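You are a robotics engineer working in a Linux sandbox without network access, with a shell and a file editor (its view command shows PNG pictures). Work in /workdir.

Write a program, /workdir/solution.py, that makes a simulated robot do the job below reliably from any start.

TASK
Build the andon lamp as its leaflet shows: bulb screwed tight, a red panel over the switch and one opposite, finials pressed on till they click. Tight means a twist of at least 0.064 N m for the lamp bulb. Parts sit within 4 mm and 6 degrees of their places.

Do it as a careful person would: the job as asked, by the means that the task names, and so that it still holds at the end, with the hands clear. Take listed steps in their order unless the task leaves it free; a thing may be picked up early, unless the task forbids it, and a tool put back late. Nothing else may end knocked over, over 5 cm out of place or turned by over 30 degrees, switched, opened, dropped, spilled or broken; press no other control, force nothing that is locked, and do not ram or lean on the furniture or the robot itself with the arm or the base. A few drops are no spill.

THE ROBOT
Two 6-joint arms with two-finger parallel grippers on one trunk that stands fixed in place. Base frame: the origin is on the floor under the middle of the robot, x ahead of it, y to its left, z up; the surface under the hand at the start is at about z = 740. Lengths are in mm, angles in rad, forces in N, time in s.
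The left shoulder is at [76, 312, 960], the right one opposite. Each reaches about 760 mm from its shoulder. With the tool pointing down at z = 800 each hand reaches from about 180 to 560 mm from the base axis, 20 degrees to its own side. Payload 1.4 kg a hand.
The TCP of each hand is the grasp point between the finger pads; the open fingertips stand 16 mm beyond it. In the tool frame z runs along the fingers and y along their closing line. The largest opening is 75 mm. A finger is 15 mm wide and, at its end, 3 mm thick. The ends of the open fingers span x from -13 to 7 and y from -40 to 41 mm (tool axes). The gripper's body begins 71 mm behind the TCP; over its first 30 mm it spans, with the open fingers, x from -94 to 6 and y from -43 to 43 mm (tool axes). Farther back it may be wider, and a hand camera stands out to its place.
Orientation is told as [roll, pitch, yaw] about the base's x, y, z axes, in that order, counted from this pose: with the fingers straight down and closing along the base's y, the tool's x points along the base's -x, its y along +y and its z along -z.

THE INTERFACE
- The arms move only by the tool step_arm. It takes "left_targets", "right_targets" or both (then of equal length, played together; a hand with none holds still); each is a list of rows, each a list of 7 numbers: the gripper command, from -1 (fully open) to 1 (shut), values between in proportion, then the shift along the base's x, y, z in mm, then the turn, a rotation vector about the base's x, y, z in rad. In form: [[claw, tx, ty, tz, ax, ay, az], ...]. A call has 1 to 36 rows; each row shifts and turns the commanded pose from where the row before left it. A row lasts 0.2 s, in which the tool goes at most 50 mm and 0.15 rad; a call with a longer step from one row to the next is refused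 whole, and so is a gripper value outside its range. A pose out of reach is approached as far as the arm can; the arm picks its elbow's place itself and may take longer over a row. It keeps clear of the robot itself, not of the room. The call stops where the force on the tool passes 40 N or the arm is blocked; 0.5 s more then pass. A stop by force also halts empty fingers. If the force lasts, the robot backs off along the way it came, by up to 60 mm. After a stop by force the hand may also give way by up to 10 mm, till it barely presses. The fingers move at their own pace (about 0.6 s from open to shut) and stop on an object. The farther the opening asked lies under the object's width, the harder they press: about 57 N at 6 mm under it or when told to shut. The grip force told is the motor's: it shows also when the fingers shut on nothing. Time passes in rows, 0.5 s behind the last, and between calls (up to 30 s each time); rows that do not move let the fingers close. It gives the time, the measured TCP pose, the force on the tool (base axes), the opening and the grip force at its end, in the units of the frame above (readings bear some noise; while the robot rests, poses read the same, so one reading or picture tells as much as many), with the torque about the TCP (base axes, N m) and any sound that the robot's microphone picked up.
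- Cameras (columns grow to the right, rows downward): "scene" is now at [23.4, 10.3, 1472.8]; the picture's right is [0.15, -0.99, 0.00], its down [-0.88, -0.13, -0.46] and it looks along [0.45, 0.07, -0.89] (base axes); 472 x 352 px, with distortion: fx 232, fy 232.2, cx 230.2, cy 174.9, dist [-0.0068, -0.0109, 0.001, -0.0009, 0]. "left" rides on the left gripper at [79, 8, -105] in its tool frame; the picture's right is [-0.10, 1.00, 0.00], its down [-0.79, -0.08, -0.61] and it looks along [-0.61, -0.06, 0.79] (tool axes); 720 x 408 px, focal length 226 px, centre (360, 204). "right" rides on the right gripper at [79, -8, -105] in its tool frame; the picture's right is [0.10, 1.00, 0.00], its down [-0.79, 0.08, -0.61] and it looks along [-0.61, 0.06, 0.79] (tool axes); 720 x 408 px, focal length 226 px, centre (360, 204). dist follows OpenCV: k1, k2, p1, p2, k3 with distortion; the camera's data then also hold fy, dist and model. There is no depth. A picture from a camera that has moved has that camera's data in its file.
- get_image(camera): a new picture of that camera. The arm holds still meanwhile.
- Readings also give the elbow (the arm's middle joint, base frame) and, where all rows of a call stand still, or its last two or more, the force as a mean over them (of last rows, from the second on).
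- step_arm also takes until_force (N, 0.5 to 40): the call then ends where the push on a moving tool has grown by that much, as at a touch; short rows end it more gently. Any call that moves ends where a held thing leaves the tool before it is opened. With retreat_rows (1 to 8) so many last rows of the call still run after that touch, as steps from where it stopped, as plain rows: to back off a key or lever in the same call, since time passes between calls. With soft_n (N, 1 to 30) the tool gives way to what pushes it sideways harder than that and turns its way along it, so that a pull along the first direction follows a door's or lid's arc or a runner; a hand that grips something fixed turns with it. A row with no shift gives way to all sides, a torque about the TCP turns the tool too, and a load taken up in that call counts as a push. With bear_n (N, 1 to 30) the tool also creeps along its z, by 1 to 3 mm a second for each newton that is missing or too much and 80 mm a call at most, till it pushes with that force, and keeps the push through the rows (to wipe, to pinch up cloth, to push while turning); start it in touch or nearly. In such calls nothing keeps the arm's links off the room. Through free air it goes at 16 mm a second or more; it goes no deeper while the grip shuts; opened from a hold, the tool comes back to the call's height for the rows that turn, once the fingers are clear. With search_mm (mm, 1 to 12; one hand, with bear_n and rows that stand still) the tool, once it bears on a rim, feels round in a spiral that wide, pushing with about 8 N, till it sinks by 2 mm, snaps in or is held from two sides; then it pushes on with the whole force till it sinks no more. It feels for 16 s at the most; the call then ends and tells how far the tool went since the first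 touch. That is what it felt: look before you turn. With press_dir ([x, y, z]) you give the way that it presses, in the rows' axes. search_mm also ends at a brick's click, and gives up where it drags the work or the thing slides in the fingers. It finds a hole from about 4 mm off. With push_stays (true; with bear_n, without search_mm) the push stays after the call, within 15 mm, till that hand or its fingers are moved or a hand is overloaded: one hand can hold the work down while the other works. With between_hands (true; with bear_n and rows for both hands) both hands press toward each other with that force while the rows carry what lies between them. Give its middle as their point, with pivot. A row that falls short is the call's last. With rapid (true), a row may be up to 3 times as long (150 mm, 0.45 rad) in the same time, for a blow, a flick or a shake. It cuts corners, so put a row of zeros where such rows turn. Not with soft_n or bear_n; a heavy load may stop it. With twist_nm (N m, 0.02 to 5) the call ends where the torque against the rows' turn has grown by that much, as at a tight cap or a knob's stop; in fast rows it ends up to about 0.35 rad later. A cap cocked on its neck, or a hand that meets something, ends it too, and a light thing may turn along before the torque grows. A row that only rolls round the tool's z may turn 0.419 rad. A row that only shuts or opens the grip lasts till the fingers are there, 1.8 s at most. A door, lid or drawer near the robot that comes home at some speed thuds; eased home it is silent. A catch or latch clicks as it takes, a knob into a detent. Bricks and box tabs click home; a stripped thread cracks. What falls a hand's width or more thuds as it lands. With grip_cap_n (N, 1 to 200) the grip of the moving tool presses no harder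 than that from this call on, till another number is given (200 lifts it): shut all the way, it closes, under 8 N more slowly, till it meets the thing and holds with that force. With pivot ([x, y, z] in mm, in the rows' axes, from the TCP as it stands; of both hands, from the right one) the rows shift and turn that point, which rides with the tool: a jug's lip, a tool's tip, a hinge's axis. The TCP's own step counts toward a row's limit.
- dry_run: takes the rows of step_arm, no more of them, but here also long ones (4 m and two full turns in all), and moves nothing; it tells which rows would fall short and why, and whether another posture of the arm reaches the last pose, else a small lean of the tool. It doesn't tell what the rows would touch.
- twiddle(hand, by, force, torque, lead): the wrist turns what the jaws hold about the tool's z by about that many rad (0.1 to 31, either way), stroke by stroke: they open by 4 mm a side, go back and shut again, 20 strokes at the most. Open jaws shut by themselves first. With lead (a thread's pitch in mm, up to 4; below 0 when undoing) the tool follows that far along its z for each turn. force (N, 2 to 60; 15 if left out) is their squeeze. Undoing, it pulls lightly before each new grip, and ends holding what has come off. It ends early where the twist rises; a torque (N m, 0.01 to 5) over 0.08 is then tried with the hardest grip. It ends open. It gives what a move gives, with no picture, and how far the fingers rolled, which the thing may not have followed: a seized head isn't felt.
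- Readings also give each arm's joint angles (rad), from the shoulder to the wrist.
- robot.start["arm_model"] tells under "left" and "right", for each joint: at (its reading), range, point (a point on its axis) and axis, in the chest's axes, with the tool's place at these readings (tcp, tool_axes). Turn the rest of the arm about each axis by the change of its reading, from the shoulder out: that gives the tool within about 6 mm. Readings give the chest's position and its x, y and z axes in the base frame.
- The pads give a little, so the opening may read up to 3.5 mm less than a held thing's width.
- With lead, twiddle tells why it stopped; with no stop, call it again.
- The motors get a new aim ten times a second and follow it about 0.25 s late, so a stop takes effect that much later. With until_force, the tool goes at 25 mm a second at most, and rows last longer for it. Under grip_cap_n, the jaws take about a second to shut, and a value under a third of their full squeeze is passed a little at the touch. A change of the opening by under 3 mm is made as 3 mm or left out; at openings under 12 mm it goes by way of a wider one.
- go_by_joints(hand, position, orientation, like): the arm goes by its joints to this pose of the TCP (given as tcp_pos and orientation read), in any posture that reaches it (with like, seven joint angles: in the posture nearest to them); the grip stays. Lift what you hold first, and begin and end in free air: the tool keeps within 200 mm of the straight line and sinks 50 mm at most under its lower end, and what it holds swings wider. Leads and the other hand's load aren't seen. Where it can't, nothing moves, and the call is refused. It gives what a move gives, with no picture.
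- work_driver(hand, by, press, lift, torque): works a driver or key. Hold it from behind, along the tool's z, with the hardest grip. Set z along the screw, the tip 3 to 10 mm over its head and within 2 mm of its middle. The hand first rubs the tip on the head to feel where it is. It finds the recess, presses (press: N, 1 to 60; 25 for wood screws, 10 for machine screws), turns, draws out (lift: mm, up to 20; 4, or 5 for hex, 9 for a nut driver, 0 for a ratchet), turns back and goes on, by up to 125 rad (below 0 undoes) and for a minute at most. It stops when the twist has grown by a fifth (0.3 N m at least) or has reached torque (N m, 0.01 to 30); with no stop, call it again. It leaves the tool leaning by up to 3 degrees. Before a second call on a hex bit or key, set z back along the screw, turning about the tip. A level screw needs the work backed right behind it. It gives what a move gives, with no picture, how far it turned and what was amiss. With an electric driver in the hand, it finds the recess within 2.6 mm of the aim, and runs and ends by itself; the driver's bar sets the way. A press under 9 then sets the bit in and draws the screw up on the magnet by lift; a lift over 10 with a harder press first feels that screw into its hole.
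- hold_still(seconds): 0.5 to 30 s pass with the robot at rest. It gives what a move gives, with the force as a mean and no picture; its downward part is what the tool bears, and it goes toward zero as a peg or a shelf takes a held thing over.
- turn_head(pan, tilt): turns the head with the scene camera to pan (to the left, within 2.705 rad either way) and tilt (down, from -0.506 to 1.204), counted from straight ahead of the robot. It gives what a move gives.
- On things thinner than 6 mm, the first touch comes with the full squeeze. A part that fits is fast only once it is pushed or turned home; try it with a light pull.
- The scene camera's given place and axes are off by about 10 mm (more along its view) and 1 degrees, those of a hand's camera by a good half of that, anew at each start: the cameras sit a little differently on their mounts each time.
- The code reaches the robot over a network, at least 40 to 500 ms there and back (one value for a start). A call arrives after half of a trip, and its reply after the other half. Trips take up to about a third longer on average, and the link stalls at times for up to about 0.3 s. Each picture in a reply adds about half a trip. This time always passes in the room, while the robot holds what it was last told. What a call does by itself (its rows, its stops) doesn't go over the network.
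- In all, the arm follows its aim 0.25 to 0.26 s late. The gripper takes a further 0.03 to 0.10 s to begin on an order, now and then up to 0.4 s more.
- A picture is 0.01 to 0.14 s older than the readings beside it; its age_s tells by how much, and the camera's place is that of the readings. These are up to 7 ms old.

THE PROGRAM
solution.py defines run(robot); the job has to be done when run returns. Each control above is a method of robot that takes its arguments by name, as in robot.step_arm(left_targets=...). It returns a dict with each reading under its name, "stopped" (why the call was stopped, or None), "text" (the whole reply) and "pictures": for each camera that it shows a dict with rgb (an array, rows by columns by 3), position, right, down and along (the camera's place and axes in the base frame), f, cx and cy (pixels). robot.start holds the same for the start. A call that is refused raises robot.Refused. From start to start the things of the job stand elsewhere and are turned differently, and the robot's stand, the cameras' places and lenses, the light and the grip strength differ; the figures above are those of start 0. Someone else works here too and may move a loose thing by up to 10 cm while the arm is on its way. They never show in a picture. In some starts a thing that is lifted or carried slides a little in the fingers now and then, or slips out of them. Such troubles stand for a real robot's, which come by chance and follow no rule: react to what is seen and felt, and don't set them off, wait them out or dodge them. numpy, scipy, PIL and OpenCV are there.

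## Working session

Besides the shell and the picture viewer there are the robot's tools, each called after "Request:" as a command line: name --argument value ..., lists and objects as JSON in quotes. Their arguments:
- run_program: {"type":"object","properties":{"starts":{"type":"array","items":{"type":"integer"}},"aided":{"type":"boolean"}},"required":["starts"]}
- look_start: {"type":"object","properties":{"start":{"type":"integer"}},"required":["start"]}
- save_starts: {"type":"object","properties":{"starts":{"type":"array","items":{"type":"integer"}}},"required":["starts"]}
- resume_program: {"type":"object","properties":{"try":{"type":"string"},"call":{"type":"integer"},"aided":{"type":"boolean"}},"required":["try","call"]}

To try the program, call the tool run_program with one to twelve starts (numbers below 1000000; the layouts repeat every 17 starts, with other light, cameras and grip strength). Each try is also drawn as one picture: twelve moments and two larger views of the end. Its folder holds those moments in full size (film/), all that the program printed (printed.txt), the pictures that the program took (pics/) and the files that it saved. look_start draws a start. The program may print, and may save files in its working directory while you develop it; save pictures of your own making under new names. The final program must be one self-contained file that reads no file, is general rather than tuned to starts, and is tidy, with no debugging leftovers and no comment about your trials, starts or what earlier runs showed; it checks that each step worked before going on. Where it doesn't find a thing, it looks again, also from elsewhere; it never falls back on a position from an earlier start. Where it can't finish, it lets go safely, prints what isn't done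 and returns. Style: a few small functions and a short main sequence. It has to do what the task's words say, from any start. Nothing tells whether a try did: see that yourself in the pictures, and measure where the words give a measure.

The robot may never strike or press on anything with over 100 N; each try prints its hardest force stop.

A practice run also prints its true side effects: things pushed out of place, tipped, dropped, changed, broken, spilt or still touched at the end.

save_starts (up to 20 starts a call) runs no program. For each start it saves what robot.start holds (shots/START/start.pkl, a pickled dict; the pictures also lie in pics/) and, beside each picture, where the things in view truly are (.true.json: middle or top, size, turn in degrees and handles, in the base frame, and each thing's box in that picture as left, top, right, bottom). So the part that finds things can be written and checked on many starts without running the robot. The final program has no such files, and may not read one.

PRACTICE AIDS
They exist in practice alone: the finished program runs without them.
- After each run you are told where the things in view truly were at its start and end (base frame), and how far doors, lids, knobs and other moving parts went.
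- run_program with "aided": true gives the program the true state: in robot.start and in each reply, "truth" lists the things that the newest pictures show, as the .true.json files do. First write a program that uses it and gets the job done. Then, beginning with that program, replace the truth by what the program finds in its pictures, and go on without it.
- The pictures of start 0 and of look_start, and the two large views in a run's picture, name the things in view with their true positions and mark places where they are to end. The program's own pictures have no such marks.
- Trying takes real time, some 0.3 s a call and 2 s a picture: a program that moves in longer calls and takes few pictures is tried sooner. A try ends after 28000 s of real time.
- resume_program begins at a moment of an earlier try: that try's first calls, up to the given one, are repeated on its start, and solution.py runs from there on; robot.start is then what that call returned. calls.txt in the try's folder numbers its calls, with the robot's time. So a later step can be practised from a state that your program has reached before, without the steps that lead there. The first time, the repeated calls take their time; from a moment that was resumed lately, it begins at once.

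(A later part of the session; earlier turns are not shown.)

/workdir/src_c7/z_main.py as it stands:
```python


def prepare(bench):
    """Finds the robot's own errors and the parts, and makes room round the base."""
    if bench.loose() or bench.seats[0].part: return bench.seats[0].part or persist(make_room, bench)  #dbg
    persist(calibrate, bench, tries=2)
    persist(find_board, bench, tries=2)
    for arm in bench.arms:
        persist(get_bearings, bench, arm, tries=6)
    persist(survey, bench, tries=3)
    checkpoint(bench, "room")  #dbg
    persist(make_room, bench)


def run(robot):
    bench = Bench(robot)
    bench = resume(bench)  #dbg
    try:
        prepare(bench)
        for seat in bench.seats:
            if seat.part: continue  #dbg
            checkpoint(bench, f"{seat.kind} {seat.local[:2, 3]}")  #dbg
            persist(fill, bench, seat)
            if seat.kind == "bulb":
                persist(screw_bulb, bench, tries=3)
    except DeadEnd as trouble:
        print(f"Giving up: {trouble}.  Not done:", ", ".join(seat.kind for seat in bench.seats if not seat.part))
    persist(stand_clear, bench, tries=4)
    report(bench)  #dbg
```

```bash
cd /workdir && cat src/j_plan.py src/k_seats.py src/l_survey.py
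```

```text
# ---------------------------------------------------------------- choosing grasps

def round_pinches(height, width):
    return [((0, 0, height), np.cos(a) * X + np.sin(a) * Y, width, 0) for a in np.arange(12) * np.pi / 12]


PANEL_PINCHES = [((x, 0, z), Y, 4, abs(x) / 30 + (53 - z) / 30) for x in (-32, -16, 0, 16, 32) for z in (53, 38)]
# For each kind of part: its pinches (middle, closing line, width, price), how far past the middle
# the fingertips may reach, and how many turns about its z axis leave it the same.
HOLDS = {
    "battery": ([((0, 0, 5), Y, 30, 0), ((0, 0, 5), X, 46, 2), ((0, 0, 0), Z, 17, 3), ((0, 0, 0), Y, 30, 1)], (3.5,), 2),
    "holder": (round_pinches(6, 26.5), (8,), 4),
    "bulb": (round_pinches(10.5, 32), (8, 12), 24),
    "post": ([((0, 0, z), axis, 18.5, 0.3 + z / 100) for z in (-30, -5, 20, 40) for axis in (X, Y)], (12, 4), 4),
    "red panel": (PANEL_PINCHES, (8,), 2),
    "cream panel": (PANEL_PINCHES, (8,), 2),
    "plain rail": ([((x, 0, 0.5), Y, 18.2, abs(x) / 30) for x in (-35, -18, 0, 18, 35)]
                   + [((x, 0, 0), Z, 11, 0.5) for x in (-30, 0, 30, -68, 68)], (3.5, 2), 2),
    "lipped rail": ([((x, 0, 5), Y, 18.2, abs(x) / 30) for x in (-35, -18, 0, 18, 35)]
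                    + [((x, 0, 0), Z, 22, 0.5) for x in (-25, 0, 25)]
                    + [((x, 0, 5.5), Z, 11, 1.0) for x in (-68, 68)], (4, 7), 2),
    "finial": (round_pinches(-2, 15.6) + [((0, 0, 0), Z, 18.7, 2)], (2, 4), 24),
    "base": ([((x, 47.2 * s, 30), Y, 48, 0) for x in (-4, -2, 0, 2, 4) for s in (1, -1)], (8,), 1),
}
# The ways of lying, as in LOOKS, in which a part may be put down, and how far it may lean when it is let go.
PUT_DOWN = {"battery": [(0, 0), (0, 0.7)], "holder": [(0, 0), (1, 0)], "bulb": [(0, 0)], "post": [(0, 0)],
            "finial": [(0, 0), (1, 0)], "plain rail": [(0, 0), (0, 0.75)], "lipped rail": [(0, 0), (0, 0.4)]}
COMPACT = ("battery", "holder", "bulb", "finial")
# A grasp: the tool's pose in the part's frame, the width held, a price, the length of the approach, the middle
# between the pads, and the width once a part that was taken askew has turned flat between them.
GRASP = np.dtype([("tool", float, (4, 4)), ("width", float), ("price", float), ("approach", float),
                  ("middle", float, 3), ("narrow", float)])
SPARE, HOVER = 13.0, 12.0
LEEWAY = np.array([0, 0, 0, 0.25, 0, 0])
LAMP_ZONE, PART_ZONE = Shape(box("room", 600, 230, 50)), Shape(box("room", 130, 130, 50))


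def swept(x, z):
    """Whether points in the tool's frame lie where the fingers close."""
    return (x < 8) & (x > -9 - 0.9 * (16 - z)) & (z < 17.5)


@functools.cache
def grasps(kind):
    """All ways to hold a kind of part squarely."""
    pinches, overlaps, _ = HOLDS[kind]
    rows = []
    for (middle, axis, width, price), sign, overlap in itertools.product(pinches, (1, -1), overlaps):
        for angle in np.radians(np.arange(0, 360, 5)):
            z = pose(turn=angle * axis)[:3, :3] @ (Y if axis[2] else -Z)
            T = frame(np.cross(sign * axis, z), sign * axis, z, middle - (16 - overlap) * z)
            x, y, z = apply(inv(T), skin(SHAPES[kind], 3)).T
            bumps = swept(x, z) & (abs(y) > width / 2 + 1.5) & (abs(y) < width / 2 + 30)
            bumps |= (z < -58) & (x > -98) & (x < 12) | (z < -88) & (x < 108) & (x > 0)
            if not bumps.any():
                approach = np.clip(42 - z[(x < 8) & (x > -30)].min(), 40, 100)
                rows.append((T, width, price + 0.05 * (max(overlaps) - overlap), approach, middle, width))
    return np.array(rows, GRASP)


def grasps_askew(part):
    """Grasps that close level, turned aside from the square ones; they serve to carry a part to a better place."""
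    holds, up, found = grasps(part.kind), part.pose[2, :3], []
    holds = holds[(abs(holds["tool"][:, :3, 1] @ up) < 0.3) & (holds["tool"][:, :3, 2] @ up < 0)]
    closing = holds["tool"][:, :3, 1]
    levelling = Rotation.from_rotvec(np.cross(up, closing) * (closing @ up)[:, None])
    for angle in (-0.7, -0.45, -0.22, 0, 0.22, 0.45, 0.7):
        turned, turn = holds.copy(), (Rotation.from_rotvec(angle * up) * levelling).as_matrix()
        turned["tool"][:, :3, 3] -= holds["middle"]
        turned["tool"][:, :3] = turn @ turned["tool"][:, :3]
        turned["tool"][:, :3, 3] += holds["middle"]
        x, y, z = apply_each(inv(turned["tool"])[:, None], skin(part.shape, 4)).T
        turned["width"] = np.maximum(2 * (abs(y) * swept(x, z)).max(0), holds["width"] + 0.1)
        turned["price"] += 2 + 5 * abs(angle)
        found.append(turned[turned["width"] < OPEN - SPARE])
    return np.concatenate(found)


def alike(kind, T):
    """All poses in which a part looks as it does at T."""
    return T @ spin(2, np.arange(HOLDS[kind][2]) * 2 * np.pi / HOLDS[kind][2])


def height_of_hand(arm, tools, widths):
    """How far the hand stays above the board or the table."""
    corners = [(finger.points[:12], s / 2) for finger, s in zip(arm.fingers, (1, -1))]
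    corners += [(shape.points[::step] - 3 * Z, 0) for shape, step in ((arm.palm, 1), (HEEL, 1), (MOTOR, 2), (BRACKET, 1))]
    points = np.concatenate([p + np.multiply.outer(widths * s, Y)[:, None] for p, s in corners], axis=1)
    points = points @ tools[:, :3, :3].transpose(0, 2, 1) + tools[:, None, :3, 3]
    height = points[..., 2] - ground(points)
    return np.minimum(height[:, :24].min(1), height[:, 24:].min(1) - 6)


def stance_costs(arm, obstacles, poses, holds, rise, prices=0, exact=True):
    """Costs[pose, grasp] of holding a part at these poses with these grasps: infinite where the arm cannot
    reach or has no room to come and go, along its fingers when empty and straight up with the part.
    Unless it has to be exact, the hand may lean a little to spare the wrist."""
    limit, leeway = 200 if exact else 400, np.multiply.outer([[not exact], [1], [1], [not exact], [not exact]], LEEWAY)
    tool = (poses[:, None] @ holds["tool"]).reshape(-1, 4, 4)
    prices = np.broadcast_to(prices + holds["price"], (len(poses), len(holds))).ravel()
    cost, holds = np.full(len(tool), np.inf), np.tile(holds, len(poses))
    rows = np.flatnonzero((tool[:, 2, 2] < 0.05) & np.isfinite(prices))
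    rows = rows[arm.rough_reach(tool[rows]) > -0.3]
    rows = rows[np.argsort(prices[rows] + tool[rows, 2, 2] + RANDOM.uniform(0, 3, len(rows)))[:12 * limit]]
    above = height_of_hand(arm, tool[rows], holds["width"][rows] + SPARE)
    rows, above = rows[above > 0.5], above[above > 0.5]
    if len(rows):
        tool, back = tool[rows], -holds["approach"][rows]
        q, reach = arm.angles(np.stack([tool, tool @ slid(back / 2, Z), tool @ slid(back, Z),
                                        raised(tool, rise / 2), raised(tool, rise)]))
        keep = np.flatnonzero((reach > -1).all(0) & (reach_left(q - leeway).min(0) > 0.03) & (np.ptp(q, axis=0).max(1) < 0.9))
        tilt, reach = np.arccos(-tool[:, 2, 2].clip(-1, 1)), reach.min(0)
        rough = prices[rows] + 12 * (0.2 - reach).clip(0) + 80 * (-0.1 - reach).clip(0) + 1.2 * tilt ** 2
        rough += 0.6 / above.clip(0.3, 6) + sum(3 * (norm((q[0] - bad) * LEVER, axis=1) < 50) for bad in arm.balked)
        keep = keep[np.argsort(rough[keep] + RANDOM.uniform(0, 2, len(keep)))]
        for batch in np.array_split(keep, len(keep) // limit + 1):
            if len(batch) and np.isfinite(cost).sum() < limit / 3:
                width = np.tile(holds["width"][rows[batch]] + SPARE, 5)
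                room = arm_clearance(arm, q[:, batch].reshape(-1, 6), obstacles, width).reshape(5, -1).min(0)
                cost[rows[batch]] = np.where(room > 1, rough[batch] + 6 / room.clip(0.5, 12), np.inf)
    return cost.reshape(len(poses), -1)


class Move:
    """Take a part with this arm and grasp, and bring it to this pose: its seat, or a rest on the board."""

    def __init__(self, cost=np.inf, part=None, arm=None, hold=None, goal=None):
        self.cost, self.part, self.arm, self.hold, self.goal = cost, part, arm, hold, goal
        self.rest = self.ends = None


def cheapest(moves):
    return min(moves, key=lambda move: move.cost, default=Move())


def first_holds(bench, part, at=None, obstacles=None, askew=False):
    """For each arm that can take a part, or that holds it: the grasps, priced for taking it."""
    for arm in bench.arms:
        if arm.held is part and at is None:
            return [(arm, np.array([(inv(part.pose), arm.width, 0, arm.approach, 0 * X, arm.width)], GRASP))]
    found, obstacles = [], obstacles or bench.obstacles([part])
    for arm in bench.arms:
        holds, poses = grasps_askew(part) if askew else grasps(part.kind).copy(), (part.pose if at is None else at)[None]
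        holds["price"] = stance_costs(arm, obstacles, poses, holds, part.lift, exact=False)[0]
        found += [(arm, holds[np.isfinite(holds["price"])])]
    return [(arm, holds) for arm, holds in found if len(holds)]


def pick_price(bench, part, obstacles):
    """The price of the cheapest grasp that gets a part away from where it lies."""
    for askew in (False, True)[:1 + (part.kind in COMPACT)]:
        prices = [holds["price"].min() for _, holds in first_holds(bench, part, None, obstacles, askew)]
        if min(prices, default=np.inf) < 7:
            break
    return min(prices, default=np.inf)


def best_move(bench, part, options, goals, rise, prices=0):
    """The cheapest way to bring a part to one of the goals with one of the arms and grasps on offer."""
    moves = []
    for arm, holds in options:
        cost = stance_costs(arm, bench.obstacles([part]), goals, holds, rise, np.reshape(prices, (-1, 1)))
        goal, k = np.unravel_index(cost.argmin(), cost.shape)
        moves.append(Move(cost[goal, k], part, arm, holds[k], goals[goal]))
    return cheapest(moves)


def free_spots(bench, part, rest, lean, count, shun):
    """Poses, drawn at random, in which a part could be put down on the board, clear of the lamp and the shunned."""
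    lying = pose(turn=lean * X) @ LOOKS[part.kind][1][rest]
    lying = raised(lying, 4 * (lean > 0) - apply(lying, part.shape.points)[:, 2].min())
    poses = spin(2, RANDOM.uniform(0, 2 * np.pi, 600)) @ lying
    poses[:, :2, 3] = RANDOM.uniform([-170, -400], [90, 400], (600, 2))
    zones = [(LAMP_ZONE, bench.base.pose)] + [(PART_ZONE, pose(thing.pose[:3, 3])) for thing in shun]
    room = bench.obstacles([part], zones).clearance(part.shape, poses, 10, berth=20)
    on_board = ground(apply_each(poses[:, None], 1.1 * part.shape.points[::3])).min(1) == 0
    return poses[np.argsort(-room - 100 * on_board)[:min(count, (on_board & (room > 0)).sum())]]


def detour(bench, part, options, shun):
    """A move that puts a part down where the rest of its way to a seat is cheap."""
    moves, seat = [], bench.next_seat(part.kind)
    for _, (rest, lean) in itertools.product(range(10), PUT_DOWN.get(part.kind, ()) if options else ()):
        spots = free_spots(bench, part, rest, lean, 4, shun)
        if len(spots):
            move = best_move(bench, part, options, np.concatenate([alike(part.kind, T) for T in spots]), LIFT, lean)
            if move.cost < np.inf:
                move.rest, move.ends = rest, level(part.kind, rest, move.goal)
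                move.cost += min(seat.best_move(bench, part, first_holds(bench, part, move.ends)).cost, 40)
                moves.append(move)
            if sum(move.cost < 25 for move in moves) > 4 or len(moves) > 9:
                break
    return cheapest(moves)


def way_aside(bench, part, shun=()):
    """The cheapest detour, with a grasp askew if the square ones are dear."""
    move = detour(bench, part, first_holds(bench, part), shun)
    if move.cost > 13 and part.kind in COMPACT and not bench.held():
        return cheapest([move, detour(bench, part, first_holds(bench, part, askew=True), shun)])
    return move


def in_the_way(bench, part):
    """The things that are best moved before a part is taken."""
    near = [t for t in bench.things if t is not part and not t.seated and t.kind in PUT_DOWN]
    near = sorted(near, key=lambda thing: norm((thing.pose - part.pose)[:2, 3]))[:4]
    best = np.inf, ()
    for others in (c for count in range(5) for c in itertools.combinations(near, count)):
        if 8 * len(others) + 2 < best[0]:
            price = 8 * len(others) + pick_price(bench, part, bench.obstacles([part, *others]))
            best = min(best, (price, others), key=lambda pair: pair[0])
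    return best[1]


# ---------------------------------------------------------------- the lamp as the leaflet shows it

POST_FOOT, POST_TOP = BASE_TOP - 19.6, BASE_TOP + 125.2


class Seat:
    """Where a part belongs on the base.

    The part begins to go in at the height entry above that place, and is let go at one of the drops.
    A part with no lead-in goes in corner first: slopes tell how it leans for that, along x and y.
    """

    def __init__(self, base, kind, place, entry, across=False, drops=(0,), posts=(), slopes=(0, 0)):
        self.base, self.kind, self.entry, self.drops, self.posts = base, kind, entry, drops, posts
        self.local, self.slopes = pose(place, across * np.pi / 2 * Z), np.array([*slopes, 0])
        self.part, self.fast = None, kind not in ("bulb", "finial")

    @property
    def pose(self):
        """The seat follows the base, and the posts that it rests on."""
        T = self.base.pose @ self.local
        if not self.posts or not all(seat.part for seat in self.posts):
            return T
        tops = np.array([apply(seat.part.pose, 70 * Z) for seat in self.posts])
        ought = np.array([apply(seat.pose, 70 * Z) for seat in self.posts])
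        span, usual = tops[-1] - tops[0], ought[-1] - ought[0]
        return nudged(T, np.r_[(tops - ought).mean(0)[:2], 0, 0, 0, np.cross(usual, span)[2] / 110 ** 2])

    def aside(self):
        """A panel waits a little inward of its seat, clear of the pins."""
        return -14 * unit((self.pose - self.base.pose)[:3, 3] * [1, 1, 0]) * ("panel" in self.kind)

    def best_move(self, bench, part, options):
        return cheapest(best_move(bench, part, options, alike(self.kind, raised(self.pose, drop)),
                                  self.entry + HOVER - drop, 3 * rank) for rank, drop in enumerate(self.drops))


def lamp_seats(base):
    """All seats in the order of the leaflet."""
    seat = functools.partial(Seat, base)
    posts = {(a, b): seat("post", (55 * a, 55 * b, POST_FOOT + 88), 19.6, slopes=(0.07, 0.07)) for a, b in CORNERS}
    seats = [seat("battery", (0, 0, POCKET_FLOOR + 8.1), 16.5, True, (7, 10), slopes=(0.045, 0.03)),
             seat("holder", (0, 0, RECESS_FLOOR + 15.5), 5.6, slopes=(0.028, 0.028)),
             seat("bulb", (0, 0, RECESS_FLOOR + 31 + 18), 13.3, slopes=(0.1, 0.1)), *posts.values()]

    def sides(kind, height, entry, across, drop):
        way = np.array([across, not across])
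        return [seat(kind, (*(55 * s * way), height), entry, across, (0, drop),
                     [posts[(s, t) if across else (t, s)] for t in (1, -1)], 0.07 * ~way * ("panel" in kind))
                for s in (1, -1)]

    seats += sides("red panel", BASE_TOP + 62.5, 124.5, True, 20) + sides("cream panel", BASE_TOP + 62.5, 124.5, False, 20)
    seats += sides("plain rail", POST_TOP + 5.5, 31.5, False, 18) + sides("lipped rail", POST_TOP + 11, 20.5, True, 13)
    return seats + [seat("finial", (55 * a, 55 * b, POST_TOP + 23 + 9.1), 8.5, posts=[post])
                    for (a, b), post in posts.items()]


# ---------------------------------------------------------------- searching the bench

KIT = {"battery": 1, "holder": 1, "bulb": 1, "plain rail": 2, "lipped rail": 2, "finial": 4,
       "post": 4, "red panel": 2, "cream panel": 2}


def missing(bench, kind):
    return KIT[kind] - sum(thing.kind == kind for thing in bench.things)


def glance(bench, points, wish, distance, arms=None, liking=lambda eye: 1):
    """A picture from where a hand shows most of the points wished for, in a list that is empty if there is none."""
    arm, q = best_viewpoint(bench, arms or bench.arms, points, wish, distance, liking)
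    if not arm:
        return []
    bench.travel(arm, q, shake=False)
    view = bench.look(arm)
    return [study(bench, view)] if view.placed else []


def close_view(bench, part, earlier):
    """A glance at a part from near by, and from another side than the earlier ones."""
    def liking(eye):
        sides = [norm(np.cross(unit(eye - middle), unit(view.pose[:3, 3] - middle))) for view in earlier]
        return min(sides + [0.75]) / norm(eye - middle)

    middle, points = part.pose[:3, 3], apply(part.pose, skin(part.shape, 6))
    points = points[RANDOM.choice(len(points), 40)]
    return glance(bench, points, np.ones(40), (150, 300), liking=liking)


def examine(bench, part):
    """Measures a part by close pictures from two sides; tells whether it is there, and forgets it if not."""
    views, part.doubted = [], False
    for least in (POSSIBLE, LIKELY):
        views += close_view(bench, part, views) or close_view(bench, part, views)
        if views:
            bench.things.remove(part)
            if part.rest is None:
                found = fitted(part.kind, part.pose, LYING_ASLANT / 2, views, bench.bodies())
            else:
                found = detect(bench, part.kind, views, floor_grid(bench, 4, part.pose[:3, 3], 35), part)
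            print("  examined", part.kind, part.pose[:3, 3].round(), [(round(v.quality, 2), round(norm((v.pose - part.pose)[:3, 3]))) for v in views], found and (found.pose[:3, 3].round(), found.rest, getattr(found, "flat", 0), round(np.degrees(np.arccos(found.pose[2, 2].clip(-1, 1)))), round(found.share, 2), round(found.merit, 2), true(part.kind, found.pose[:3, 3])))  #dbg
            keep(bench, part, views, found)  #dbg
            if not found or found.merit < least:
                return False
            part.pose, part.rest = found.pose, found.rest
            bench.things.append(part)
    return True


def note_parts(bench, kind, views, places):
    """Adds the missing parts of a kind that the pictures show; gives the places that are still open."""
    doubts = 0
    while missing(bench, kind) and views and doubts < 2:
        part = detect(bench, kind, views, places)
        if not part or part.merit < POSSIBLE:
            break
        print("  found", kind, part.pose[:3, 3].round(), part.rest, round(part.merit, 2), true(kind, part.pose[:3, 3]))  #dbg
        bench.things.append(part)
        if not examine(bench, part):
            doubts, places = doubts + 1, places[norm(places - part.pose[:3, 3], axis=1) > 30]
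    return places


def look_round(bench, kinds, centre, radius, batches, views=()):
    """Takes batches of pictures round a point from ever new places, till no part of these kinds is missing."""
    points, views = floor_grid(bench, 20, centre, radius), list(views)
    points = points[bench.obstacles().gaps(points) > 5]
    wish, places = np.ones(len(points)), dict.fromkeys(kinds, floor_grid(bench, 4, centre, radius))
    for shots in batches if len(points) else ():
        if any(missing(bench, kind) for kind in kinds):
            for view in (view for _ in range(shots) for view in glance(bench, points, wish, (185, 380))):
                wish *= 1 - 0.97 * insight(view, view.pose, points, view.sees(bench.bodies()) + view.others)
                views.append(view)
            places = {kind: note_parts(bench, kind, views[-9:], places[kind]) for kind in kinds}
    return views


def catch_up(bench):
    """Examines the parts that are in doubt, and looks for those that went astray round where they were."""
    if bench.held():
        return
    for part in [thing for thing in bench.things if thing.doubted]:
        if not examine(bench, part):
            bench.lose(part, part.pose[:3, 3])
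    while bench.astray:
        kind, place = bench.astray.pop()
        look_round(bench, [kind], place, 150, (2, 2, 2))


def calibrate(bench):
    """Parks the arms, and finds where their cameras sit."""
    start = bench.robot.start
    for arm in bench.arms:
        arm.claw, arm.lens = 0.6, View(start["pictures"][arm.name])
        arm.move([PARKED])
        calibrate_mount(arm, [arm.lens, arm.picture()], [start[arm.name + "_grip_width"], arm.width])
    return True


def find_board(bench):
    """Finds the board and the leaflet with the head camera."""
    for pan, tilt in ((None, None), (0.1, 1.0), (-0.2, 0.9), (0.4, 0.9)):
        if pan is not None:
            bench.robot.turn_head(pan=pan, tilt=tilt)
        view = bench.head_view()
        if bench.find_board(view):
            bench.find_leaflet(view)
            bench.overview = study(bench, view)
            return True
    raise Setback("the board with the lamp base is not in sight")


def get_bearings(bench, arm):
    """Shows the board to a hand's camera from high up, for a first measure of the arm's errors."""
    corners = np.c_[70 * np.array(CORNERS), np.full(4, BASE_TOP + 1)]
    if not glance(bench, corners, np.ones(4), (330, 420), [arm]):
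        raise Setback(f"the {arm.name} hand's camera does not find the board")
    return True


def redness(bench, panel, views):
    """How red the pictures show the faces of a panel."""
    points = apply(panel.pose, np.array(list(itertools.product(range(-35, 36, 7), (-2.1, 2.1), range(-48, 49, 8)))))
    red, total = 0, 1e-6
    for view in views:
        shown = insight(view, view.pose, points, view.sees(bench.bodies()) + view.others)
        red, total = red + shown @ probe(view, points[None])[0][0, :, 0], total + shown.sum()
    return red / total


def survey(bench):
    """Looks for all loose parts, and tells the red panels from the cream ones."""
    views = look_round(bench, KIT, 0 * X, 700, (6, 3, 3), [bench.overview])
    panels = sorted((t for t in bench.things if "panel" in t.kind), key=lambda panel: -redness(bench, panel, views))
    print("  panels", [(p.kind[0], round(redness(bench, p, views), 2)) for p in panels])  #dbg
    for panel, kind in zip(panels, 2 * ["red panel"] + 2 * ["cream panel"]):
        panel.kind, panel.shape = kind, SHAPES[kind]
    return True
```

```bash
cd /workdir && cat src/m_handle.py src/p_job.py src/z_main.py
```

```text
# ---------------------------------------------------------------- taking and setting down

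STILL, FINGER_GIVE = np.zeros(3), 5.0
JUST_TAKEN = np.array([0.8, 0.3, 0.8, 0.01, 0.012, 0.01])
SLIPPED = np.array([1.2, 0.5, 4, 0.03, 0.15, 0.03])
LET_GO = np.array([3, 3, 5, 0.12, 0.12, 0.05])
HOME = np.array([0.4, 0.4, 0.5, 0.005, 0.005, 0.01])
ROCKING = np.array([[0, 68, 0], [-68, 0, 0], 0 * Z, X, Y, 0 * Z]) * 0.008
WOBBLY = ROCKING @ ROCKING.T + np.diag(STANDING ** 2) / 2


def nearest_alike(kind, T, other):
    poses = T @ spin(2, np.arange(0, 2 * np.pi, 0.02)) if kind in ROUND else alike(kind, T)
    poses = np.r_[poses, poses @ UPSIDE_DOWN] if kind in REVERSIBLE else poses
    return poses[(poses[:, :3, :3] * other[:3, :3]).sum((1, 2)).argmax()]


def confirm(bench, arm, part):
    """Corrects the pose of a thing by a picture from where the hand begins its approach."""
    if part is bench.base:
        if bench.look(arm).lamp_amiss:
            raise Setback("the base is not where it was")
        return
    before = part.pose  #dbg
    view = bench.look(arm, [part])
    print("  seen", round(view.quality, 2), round(part.share, 2), round(part.length), mm(gap(before, part.pose)))  #dbg
    if part.share < 0.42 and part.length > 40 and part.unseen < 2:
        part.doubted, part.unseen = True, part.unseen + 1
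        raise Setback(f"the {part.kind} is not where it was")


def grip(bench, move):
    """Comes to a thing along the fingers, and shuts them on it; gives the pose that the tool was to have."""
    arm, hold, part = move.arm, move.hold, move.part
    if move.cost == np.inf:
        raise Setback("no grasp reaches the part")
    arm.claw = claw_for(hold["width"] + SPARE)
    back = slid(-hold["approach"], Z)
    bench.travel(arm, arm.reachable(part.pose @ hold["tool"] @ back))
    confirm(bench, arm, part)
    tool = part.pose @ hold["tool"]
    shift = norm(gap(arm.tool, tool @ back)[:3])
    if shift > 30:
        raise Setback(f"the {part.kind} has moved")
    if shift > 2:
        arm.settle(tool @ back, tries=1)
    try:
        arm.settle(tool, tries=1)
        print("  at grasp", mm(gap(tool, arm.tool)), arm.force, true(part.kind, part.pose[:3, 3]))  #dbg
        if 1.5 < norm(gap(tool, arm.tool)[:3]) < 6:
            arm.settle(tool, tries=1)
        if norm(gap(tool, arm.tool)[:3]) > 6:
            raise Setback(f"the fingers do not get round the {part.kind}")
        arm.set_fingers(0, grip_cap_n=15 if part.kind == "bulb" else 200)
        print("  shut", arm.width, hold["width"], arm.reply[arm.name + "_gripper_force"], mm(gap(tool, arm.tool)), arm.force)  #dbg
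        if not max(hold["narrow"] - 3.8, 1.2) < arm.width < hold["width"] + 2.5:
            raise Setback(f"the fingers missed the {part.kind}")
    except Setback:
        part.doubted = part is not bench.base
        arm.balked.append(arm.angles(tool)[0])
        let_go(arm, hold)
        raise
    return tool


def take(bench, move):
    """Picks a part up with the grasp of a move."""
    arm, part, tool = move.arm, move.part, grip(bench, move)
    offset, lift = (inv(arm.tool) @ tool)[:3, 3] * [1, 0, 1], part.lift
    arm.way_back = Move(0, part, arm, move.hold, part.pose)
    part.pose, part.cover = pose(offset) @ inv(move.hold["tool"]), np.diag(SEEN_TWICE ** 2)
    part.landmark, part.lift, part.unseen, part.balks = False, LIFT, 0, 9 * (move.hold["width"] > move.hold["narrow"])
    arm.held, arm.taken, arm.approach, arm.grip = part, part.pose, move.hold["approach"], arm.width
    arm.glide(raised(arm.tool, lift + 8))


def let_go(arm, hold):
    """Takes the strain off the hand, opens it and draws it back."""
    arm.play([(arm.aim + arm.q) / 2, arm.q])
    arm.set_fingers(hold["width"] + SPARE)
    if arm.held:
        arm.held.pose, arm.held = arm.tool @ arm.held.pose, None
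    arm.glide(arm.tool @ slid(-hold["approach"] - 4, Z))


def check_grasp(bench, arm, view):
    """Finds where the held part sits in the fingers now."""
    part, tool = arm.held, arm.tool
    turn = block_diag(tool[:3, :3], tool[:3, :3])
    firm, slipped = (fitted(part.kind, tool @ arm.taken, turn @ np.diag(spread ** 2) @ turn.T, [view], bench.bodies())
                     for spread in (JUST_TAKEN, SLIPPED))
    print("  grasp", round(firm.share, 2), round(slipped.share, 2), round(firm.length), mm(gap(arm.taken, inv(tool) @ firm.pose)), mm(gap(arm.taken, inv(tool) @ slipped.pose)))  #dbg
    part.pose = inv(tool) @ firm.pose
    if slipped.share > max(firm.share + 0.1, 0.4):
        part.pose = arm.taken = inv(tool) @ slipped.pose


def put_down(bench, move):
    """Sets the held part down on the board."""
    arm, part = move.arm, move.part
    bench.travel(arm, arm.reachable(raised(move.goal, LIFT) @ inv(part.pose)))
    check_grasp(bench, arm, bench.look(arm))
    arm.glide(raised(move.goal, -2) @ inv(part.pose), shake=True)
    let_go(arm, move.hold)
    if move.rest is not None:
        part.pose, part.rest, part.doubted = move.ends, move.rest, True


def slide_base(bench, goal):
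    """Pinches the wall of the battery pocket, and slides the bare base over the board."""
    move = best_move(bench, bench.base, first_holds(bench, bench.base), goal[None], 0)
    arm, _ = move.arm, grip(bench, move)
    tool, middle, aim, moved = arm.tool, bench.base.pose[:3, 3], STILL, np.eye(4)
    end = goal[:3, 3] + FINGER_GIVE * unit(goal[:3, 3] - middle)
    try:
        for _ in range(4):
            left = (end - apply(moved, middle)) * [1, 1, 0]
            if norm(left) > 3:
                arm.feel(tool, tool[:3, 3], [(0, aim, STILL, -Z), (4 + int(norm(left) / 3), aim + left, STILL, -Z),
                                             (4, aim + left, STILL, -Z)])
                aim, step = aim + left, gap(tool, arm.tool) * [1, 1, 0, 0, 0, 1]
                moved = nudged(tool, step) @ inv(tool)
                print("  slid", mm(gap(tool, arm.tool)), arm.force, arm.width)  #dbg
    finally:
        bench.move_lamp(moved)
        bench.lamp_cover = bench.lamp_cover + np.diag(NUDGED ** 2) * 6
        let_go(arm, move.hold)
    bench.look(arm)
    print("  base", mm(twist(moved))[[0, 1, 5]], mm(twist(bench.base.pose))[[0, 1, 5]])  #dbg


# ---------------------------------------------------------------- putting parts in

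def line_up(bench, arm, seat, goal):
    """Brings the held part just over its seat, by the pictures; gives the pose in which it is seated."""
    part, posts = arm.held, [post.part for post in seat.posts]
    height = seat.entry + HOVER
    target = nearest_alike(part.kind, seat.pose, goal)
    bench.travel(arm, arm.reachable(pose(seat.aside()) @ raised(target, height) @ inv(part.pose)))
    for count in range(4):
        view = bench.look(arm, posts)
        if view.lamp_amiss:
            raise Setback("the lamp is not where it was")
        check_grasp(bench, arm, view)
        target = nearest_alike(part.kind, seat.pose, goal)
        miss = gap(arm.tool @ part.pose, raised(target, height))
        print("  over", round(view.quality, 2), view.lamp, mm(miss), "lamp", mm(twist(bench.base.pose))[[0, 1, 5]], "seat", (seat.pose - bench.base.pose @ seat.local)[:2, 3], [round(float(p.share), 2) for p in posts], true(part.kind, (arm.tool @ part.pose)[:3, 3]))  #dbg
        if norm(miss[:2]) < 6 and norm(miss[2:] * [1, 150, 150, 150]) < 8:
            return target
        if norm(miss[:2]) > 30:
            break
        arm.settle(raised(target, height) @ inv(part.pose), tries=1)
    raise Setback(f"the {part.kind} does not come into line with its seat")


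def height_over(arm, target):
    return (arm.tool @ arm.held.pose - target)[2, 3]


def foot_of(part, T):
    return apply(T, part.shape.points[:, 2].min() * Z)


def enter(arm, seat, target):
    """Feels the held part into the mouth of its seat; tells whether it went in."""
    mouth = raised(target, seat.entry)
    tool, foot = mouth @ inv(arm.held.pose), foot_of(arm.held, mouth)
    leads = np.array([(a, b, 0) for a, b in CORNERS]) * (seat.slopes > 0)
    axes = seat.base.pose[:3, :3].T
    leans = np.cross(Z, (leads * seat.slopes) @ axes)
    reach = arm.angles(np.array([pose(foot, lean) @ pose(-foot) @ tool for lean in leans]))[1]
    pick = (reach.clip(None, 0.08) + RANDOM.uniform(0, 0.04, 4)).argmax()
    lead, lean = leads[pick] @ axes, leans[pick]
    back = -lead * (3.8 if seat.kind == "post" else 2 if seat.posts else 2.6)
    arm.settle(pose(foot + back + 6 * Z, lean) @ pose(-foot) @ tool, 1.5)
    print("  near", mm(gap(pose(foot + back + 6 * Z, lean) @ pose(-foot) @ tool, arm.tool)), lead)  #dbg
    steps = [(0, back + 6 * Z, lean, STILL), (5, back - Z, lean, STILL)]
    if lead.any() and not seat.posts:
        steps += [(3, back - Z, lean, -3 * Z), (10, lead - Z, lean, lead - 3 * Z), (6, -2 * Z, STILL, 0.5 * lead - 3 * Z),
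                  (8, -4 * Z, STILL, -3 * Z)]
    else:
        steps += [(5, 4 * lead - Z, lean, STILL), (5, 4 * lead - 7 * Z, 0.3 * lean, STILL),
                  (4, 2 * lead - 11 * Z, STILL, -Z), (6, -min(15, seat.entry + 3) * Z, STILL, -Z)]
    arm.feel(tool, foot, steps)
    print("  in", mm(gap(mouth, arm.tool @ arm.held.pose)), arm.force, arm.torque * 100)  #dbg
    return height_over(arm, mouth) < -(min(7.5, seat.entry - 3) if seat.posts else 3.5)


def slide_down(arm, target, drop):
    """Wiggles the held part down its seat till it is this high above it, or sinks no more."""
    tool, foot = target @ inv(arm.held.pose), foot_of(arm.held, target)
    sway = 1.5 * target[:3, 0] * ("panel" in arm.held.kind)
    push = 0.5
    while push < 6 and height_over(arm, target) > drop + 0.5:
        before = height_over(arm, target)
        heights = np.linspace(before, max(before - 15 if before < 55 else 45, drop - 2), 5)
        rows = 2 + int(before - heights[-1]) // 16
        sides = np.array([0, 1, -1, 1, -1]) * (before < 55)
        arm.feel(tool, foot, [(rows * (k > 0), h * Z, STILL, s * sway - push * Z) for k, (h, s) in enumerate(zip(heights, sides))]
                 + [(4, heights[-1] * Z, STILL, -push * Z)])
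        print("  down", mm(gap(target, arm.tool @ arm.held.pose)), push, arm.force, arm.torque * 100, said(arm.reply))  #dbg
        push += 2 * (height_over(arm, target) > heights[-1] + 3) + 3 * (height_over(arm, target) > before - 1)


def back_out(arm, seat, target):
    """Lifts the held part straight out of its seat; tells whether it came free."""
    arm.play([arm.q])
    for pull in (0, 2, 4):
        height = height_over(arm, target)
        top = max(height, seat.entry + HOVER)
        arm.feel(raised(arm.tool, -height), foot_of(arm.held, target),
                 [(0, height * Z, STILL, STILL), (6 + int(top - height) // 5, top * Z, STILL, pull * Z)])
        if height_over(arm, target) > seat.entry + 3:
            return True
    return False


def check_seat(bench, arm, seat, part):
    """Looks whether a part that was let go sits in its seat, from more sides as long as that isn't plain."""
    left, part.pose = part.pose, nearest_alike(part.kind, seat.pose, part.pose)
    part.rest, part.seated = None, True
    views = [bench.look(arm)]
    for last in (False, False, True):
        home, amiss = (fitted(part.kind, T, spread, views[-2:], bench.bodies([part]))
                       for T, spread in ((part.pose, HOME), (left, LET_GO)))
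        off = gap(nearest_alike(part.kind, part.pose, amiss.pose), amiss.pose)
        astray = amiss.share > max(home.share + 0.15, 0.55) and (norm(off[:3]) > 3.5 or norm(off[3:]) > 0.1)
        print("  check", round(views[-1].quality, 2), round(home.share, 2), round(home.length), mm(gap(part.pose, home.pose)), round(amiss.share, 2), round(amiss.length), mm(off), true(part.kind, part.pose[:3, 3]))  #dbg
        if not astray and (max(home.share, amiss.share) > 0.3 if last else home.share > 0.5 and home.length > 50):
            seat.part, part.landmark = part, part.kind == "post"
            part.cover = WOBBLY if part.landmark else part.cover
            return
        views += [] if last else close_view(bench, part, views)
    part.pose, part.seated, part.doubted, part.lift = amiss.pose, False, True, max(LIFT, seat.entry + HOVER)
    raise Setback(f"the {part.kind} does not sit in its seat")


def put_in(bench, seat, move):
    """Sets the held part into its seat."""
    arm, part = move.arm, move.part
    drop = (move.goal - seat.pose)[2, 3]
    part.balks += 1
    target = line_up(bench, arm, seat, move.goal)
    bench.lamp_cover, arm.heard = bench.lamp_cover + np.diag(NUDGED ** 2), ""
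    try:
        if enter(arm, seat, target):
            slide_down(arm, target, drop)
    except Setback:
        if arm.lost_hold():
            raise
    seat.fast |= seat.kind == "finial" and snapped(arm)
    highest = min(drop + 8 * (drop > 0 or seat.kind == "bulb") + 2.5, seat.entry - 3)
    if height_over(arm, target) > highest and not snapped(arm) and back_out(arm, seat, target):
        raise Setback(f"the {part.kind} does not go in")
    let_go(arm, move.hold)
    check_seat(bench, arm, seat, part)


# ---------------------------------------------------------------- pressing a finial on

def snapped(arm):
    return "snap" in arm.heard or "click" in arm.heard


def pressing_move(bench, finial):
    """A way to hold a finial on its pin with which the arm can press hard."""
    options = []
    for arm in bench.arms:
        holds = grasps("finial")[grasps("finial")["width"] < 17]
        q, reach = arm.angles(finial.pose @ holds["tool"])
        holds = holds[reach > 0]
        holds["price"] += (40 - arm.strength(q[reach > 0])).clip(0) / 2
        options += [(arm, holds)] * bool(len(holds))
    return best_move(bench, finial, options, finial.pose[None], 0)


def press_finial(bench, seat):
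    """Takes hold of a finial that sits on its pin, and presses ever harder till it snaps on."""
    move = pressing_move(bench, seat.part)
    arm, _ = move.arm, grip(bench, move)
    tool, foot, arm.heard = arm.tool, foot_of(seat.part, seat.part.pose), ""
    bench.lamp_cover = bench.lamp_cover + np.diag(NUDGED ** 2)
    print("  pressing", arm.name, round(move.cost, 1), np.degrees(np.arccos(-tool[2, 2])).round(), arm.strength(arm.q[None]))  #dbg
    try:
        for push in np.linspace(4, np.clip(arm.strength(arm.q[None])[0], 10, 37), 12):
            sunk = (arm.tool - tool)[2, 3] * Z
            arm.feel(tool, foot, [(0, sunk, STILL, (3 - push) * Z), (5, sunk, STILL, -push * Z)])
            print("  press", round(push), mm(gap(tool, arm.tool)), arm.force, arm.width, said(arm.reply))  #dbg
            if snapped(arm) or norm(gap(tool, arm.tool)[:3]) > 20:
                break
        arm.feel(tool, foot, [(0, sunk, STILL, -push * Z), (7, -Z, STILL, STILL)])
    finally:
        seat.fast = snapped(arm)
        let_go(arm, move.hold)
    if not seat.fast:
        arm.balked.append(arm.angles(tool)[0])
        raise Setback("the finial does not snap on")


# ---------------------------------------------------------------- screwing the bulb in

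BULB_WIDTH, BULB_SQUEEZE, BULB_TWIST, PITCH, BULB_DOWN = 32, 12, 0.1, 2.7, RECESS_FLOOR + 41


def longest_stroke(bench, middle):
    """The arm that can turn farthest round the bulb, the pose at which it begins, and the angle."""
    angles, strokes = np.linspace(0, -4 * np.pi, 145), []
    for arm, tilt in itertools.product(bench.arms, np.linspace(-0.9, 0.9, 9)):
        tools = pose(middle) @ spin(2, angles) @ spin(1, tilt) @ TOOL_DOWN @ slid(-8, Z)
        q, reach = arm.angles(np.stack([tools, tools @ slid(-45, Z)]))
        room = arm_clearance(arm, q[0], bench.obstacles(t for t in bench.things if t.kind == "bulb"), BULB_WIDTH + SPARE)
        good = (reach[0] > 0.06) & (room > 4) & np.r_[True, abs(np.diff(q[0], axis=0)).max(1) < 0.3]
        for first in np.flatnonzero(good[:72] & (reach[1, :72] > 0.02)):
            count = np.r_[good[first:first + 28], False].argmin()
            worth = -angles[count - 1] - abs(tilt) + 2 * reach[0, first:first + count].min().clip(None, 0.2)
            strokes.append((worth, arm, tools[first], -angles[count - 1]))
    if not strokes:
        raise Setback("no hand can turn the bulb")
    return max(strokes, key=lambda stroke: stroke[0])[1:]


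def turn_stroke(arm, tool, middle, angle):
    """Turns the bulb by one stroke, pressing it down meanwhile; tells how far, and whether the twist stopped it."""
    rows, push, tight = 4 + int(angle / 0.1), -6 * Z, False
    arm.set_fingers(0, grip_cap_n=BULB_SQUEEZE)
    try:
        if abs(arm.width - BULB_WIDTH) > 4:
            raise Setback("the fingers missed the bulb")
        arm.feel(tool, middle, [(0, STILL, STILL, STILL), (4, STILL, STILL, push)])
        arm.feel(tool, middle, [(0, STILL, STILL, push), (rows, STILL, -angle * Z, push)], twist_nm=BULB_TWIST)
        arm.feel(tool, middle, [(0, STILL, -angle * Z, push), (4, STILL, -angle * Z, -Z)])
    except Setback:
        tight = "torque grew" in (arm.reply["stopped"] or "")
        if not tight:
            raise
    finally:
        print("  stroke", tight, mm(gap(tool, arm.tool)), arm.width, arm.force, arm.torque * 100, said(arm.reply)[:60])  #dbg
        arm.set_fingers(BULB_WIDTH + SPARE + 6)
    arm.move([arm.aim])
    turned = (1 - gap(tool, arm.tool)[5]) % (2 * np.pi) - 1
    arm.feel(tool, middle, [(0, STILL, -turned * Z, STILL), (5 + int(turned / 0.13), STILL, STILL, STILL),
                            (5, STILL, STILL, STILL)])
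    return turned, tight


def screw_bulb(bench, seat):
    """Screws the bulb in, stroke by stroke, till it is down its thread and the twist has stopped two strokes running."""
    bulb = seat.part
    arm, tool, angle = longest_stroke(bench, apply(bulb.pose, 7 * Z))
    print("  strokes", arm.name, angle, tool[2, 2])  #dbg
    tool, stops = pose(-bulb.pose[:3, 3]) @ tool, 0
    arm.claw = claw_for(BULB_WIDTH + SPARE)
    bench.travel(arm, arm.reachable(pose(bulb.pose[:3, 3]) @ tool @ slid(-45, Z)))
    if bench.look(arm).lamp_amiss:
        raise Setback("the lamp is not where it was")
    arm.glide(pose(bulb.pose[:3, 3]) @ tool, shake=True)
    try:
        for _ in range(int(30 / angle) + 3):
            turned, tight = turn_stroke(arm, pose(bulb.pose[:3, 3]) @ tool, apply(bulb.pose, 7 * Z), angle)
            sunk = min(turned * PITCH / (2 * np.pi), bulb.pose[2, 3] - BULB_DOWN)
            bulb.pose, stops = raised(bulb.pose, -sunk), (stops + 1) * tight
            bench.lamp_cover = bench.lamp_cover + np.diag(NUDGED ** 2)
            bench.look(arm)
            print("  bulb", round(turned, 2), bulb.pose[2, 3].round(1), mm(twist(bench.base.pose))[[0, 1, 5]], true("bulb", 0 * Z), true("holder", 0 * Z))  #dbg
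            seat.fast = stops > 1 and turned < 0.5 and bulb.pose[2, 3] < BULB_DOWN + PITCH
            if seat.fast:
                return
    finally:
        bulb.doubted = not seat.fast
        arm.glide(pose(bulb.pose[:3, 3]) @ tool @ slid(-45, Z))
    raise Setback("the bulb does not get tight")


# ---------------------------------------------------------------- the steps of the job

FINISHED_LAMP = Shape(box("dark", 150, 150, (0, 200)))
EASY_REACH, MOST_DRAWN, HARD_TO_TAKE = 450, 40, 10


def carry(bench, move, seat=None):
    """Carries a move out."""
    if move.cost == np.inf:
        raise Setback("no hand finds a way to do it")
    print("  move", move.part.kind, move.arm.name, round(move.cost, 1), move.part.pose[:3, 3], "to", move.goal[:3, 3], move.rest, np.degrees(np.arccos(-np.array([(T @ move.hold["tool"])[2, 2] for T in (move.part.pose, move.goal)]).clip(-1, 1))).round(), move.hold["width"].round())  #dbg
    if not move.arm.held:
        take(bench, move)
    if move.rest is None:
        put_in(bench, seat, move)
    else:
        put_down(bench, move)


def parts_for(bench, kind):
    """The parts of a kind that are still to go in; if none is known, the whole bench is searched."""
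    def known():
        return [thing for thing in bench.things if thing.kind == kind and not thing.seated]

    if not known():
        look_round(bench, [kind], 0 * X, 700, (5, 3, 3, 3))
    if not known():
        raise Setback(f"no {kind} is in sight")
    return known()


def way_to_free(bench, part, move):
    """The move, or if that is dear, one that clears the way to the part."""
    others = in_the_way(bench, part) if move.cost > 20 and not bench.held() else ()
    return cheapest(way_aside(bench, other, [part]) for other in others) if others else move


def next_move(bench, seat):
    """The best move towards filling a seat: into the seat, to a handier place, or out of the way."""
    held = bench.held()
    if held and held.kind != seat.kind:
        return way_aside(bench, held)
    parts = [held] if held else parts_for(bench, seat.kind)
    move = cheapest(seat.best_move(bench, part, first_holds(bench, part)) for part in parts)
    move.cost += 3 * held.balks if held else 0
    if move.cost > 9:
        move = cheapest([move] + [way_aside(bench, part) for part in parts])
    part = move.part or parts[RANDOM.integers(len(parts))]
    move = way_to_free(bench, part, move)
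    part.doubted = move.cost == np.inf and not held
    return move


def fill(bench, seat):
    """One step towards a seat with its part in it and made fast; tells whether it is so."""
    catch_up(bench)
    if not seat.part:
        carry(bench, next_move(bench, seat), seat)
    elif not seat.fast:
        (screw_bulb if seat.kind == "bulb" else press_finial)(bench, seat)
    return seat.part and seat.fast


def shut_in(bench, part, home):
    """Whether the lamp, as it will be when a part's turn comes, keeps the hands from that part."""
    order = [seat.kind for seat in bench.seats]
    gone = [t for t in bench.things if t.kind in order[:order.index(part.kind)]] + [part, bench.base]
    lamp = SHAPES["base"] if order.index(part.kind) < 3 else FINISHED_LAMP
    return (norm((part.pose - home)[:2, 3]) < 260
            and pick_price(bench, part, bench.obstacles(gone, [(lamp, home)])) > HARD_TO_TAKE
            > pick_price(bench, part, bench.obstacles(t for t in bench.things if t.kind in HOLDS)))


def make_room(bench):
    """One step towards a base within easy reach, with no part left where the lamp would shut it in."""
    catch_up(bench)
    if bench.held():
        return carry(bench, way_aside(bench, bench.held()))
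    drawn = np.clip(inv(bench.arms[0].stand)[0, 3] - EASY_REACH, 0, MOST_DRAWN)
    goal = home = pose(-drawn * (drawn > 15) * X)
    trapped = [part for part in bench.loose() if shut_in(bench, part, home)]
    for part in trapped:
        bare = bench.obstacles([part, bench.base], [(SHAPES["base"], home)])
        if part.pose[0, 3] > 60 and abs(part.pose[1, 3]) < 130 and pick_price(bench, part, bare) > HARD_TO_TAKE / 2:
            goal = pose(-60 * X) @ home
    if norm((goal - bench.base.pose)[:2, 3]) > 8:
        track = Obstacles([(SHAPES["base"], goal), (SHAPES["base"], bench.base.pose)])
        for part in bench.loose():
            if track.clearance(part.shape, part.pose[None], 5)[0] < 12:
                return carry(bench, way_aside(bench, part))
        return slide_base(bench, goal)
    if trapped:
        return carry(bench, way_to_free(bench, trapped[0], way_aside(bench, trapped[0])))
    return True


def stand_clear(bench):
    """Puts back what a hand still holds, and parks the arms."""
    for arm in sorted(bench.arms, key=lambda arm: arm.held is None):
        if arm.held:
            put_down(bench, arm.way_back)
        bench.travel(arm, PARKED, shake=False)
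    return True


def persist(bench, name, tries, step, *details):
    """Repeats a step, through all setbacks, till it tells that it is done; tells whether it came to that."""
    trouble = "it takes too many moves"
    for _ in range(tries):
        try:
            if step(bench, *details):
                return True
        except (Setback, bench.robot.Refused) as setback:
            print("  setback:", setback)  #dbg
            trouble = setback
        for arm in (arm for arm in bench.arms if arm.lost_hold()):
            bench.lose(arm.held, (arm.tool @ arm.held.pose)[:3, 3])
            arm.held = None
    print(f"Could not {name}: {trouble}.")
    return False


def run(robot):
    bench = Bench(robot)
    bench = resume(bench)  #dbg
    verbs = {"bulb": "screw in", "finial": "press on"}
    job = [(f"{verbs.get(seat.kind, 'put in')} a {seat.kind}", 20, fill, seat) for seat in bench.seats]
    steps = [("calibrate the cameras", 2, calibrate), ("find the board", 2, find_board)]
    steps += [("get a hand's bearings", 6, get_bearings, arm) for arm in bench.arms]
    steps += [("find the parts", 4, survey), ("make room", 20, make_room), *job]
    steps = steps[len(steps) - getattr(bench, "left", len(steps)):]  #dbg
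    while steps and persist(bench, *steps[0]):
        steps.pop(0)
        checkpoint(bench, steps)  #dbg
    if steps:
        print("Not done:", ", ".join(name for name, *_ in steps[-len(job):]))
    persist(bench, "draw the hands clear", 6, stand_clear)
    report(bench)  #dbg
```

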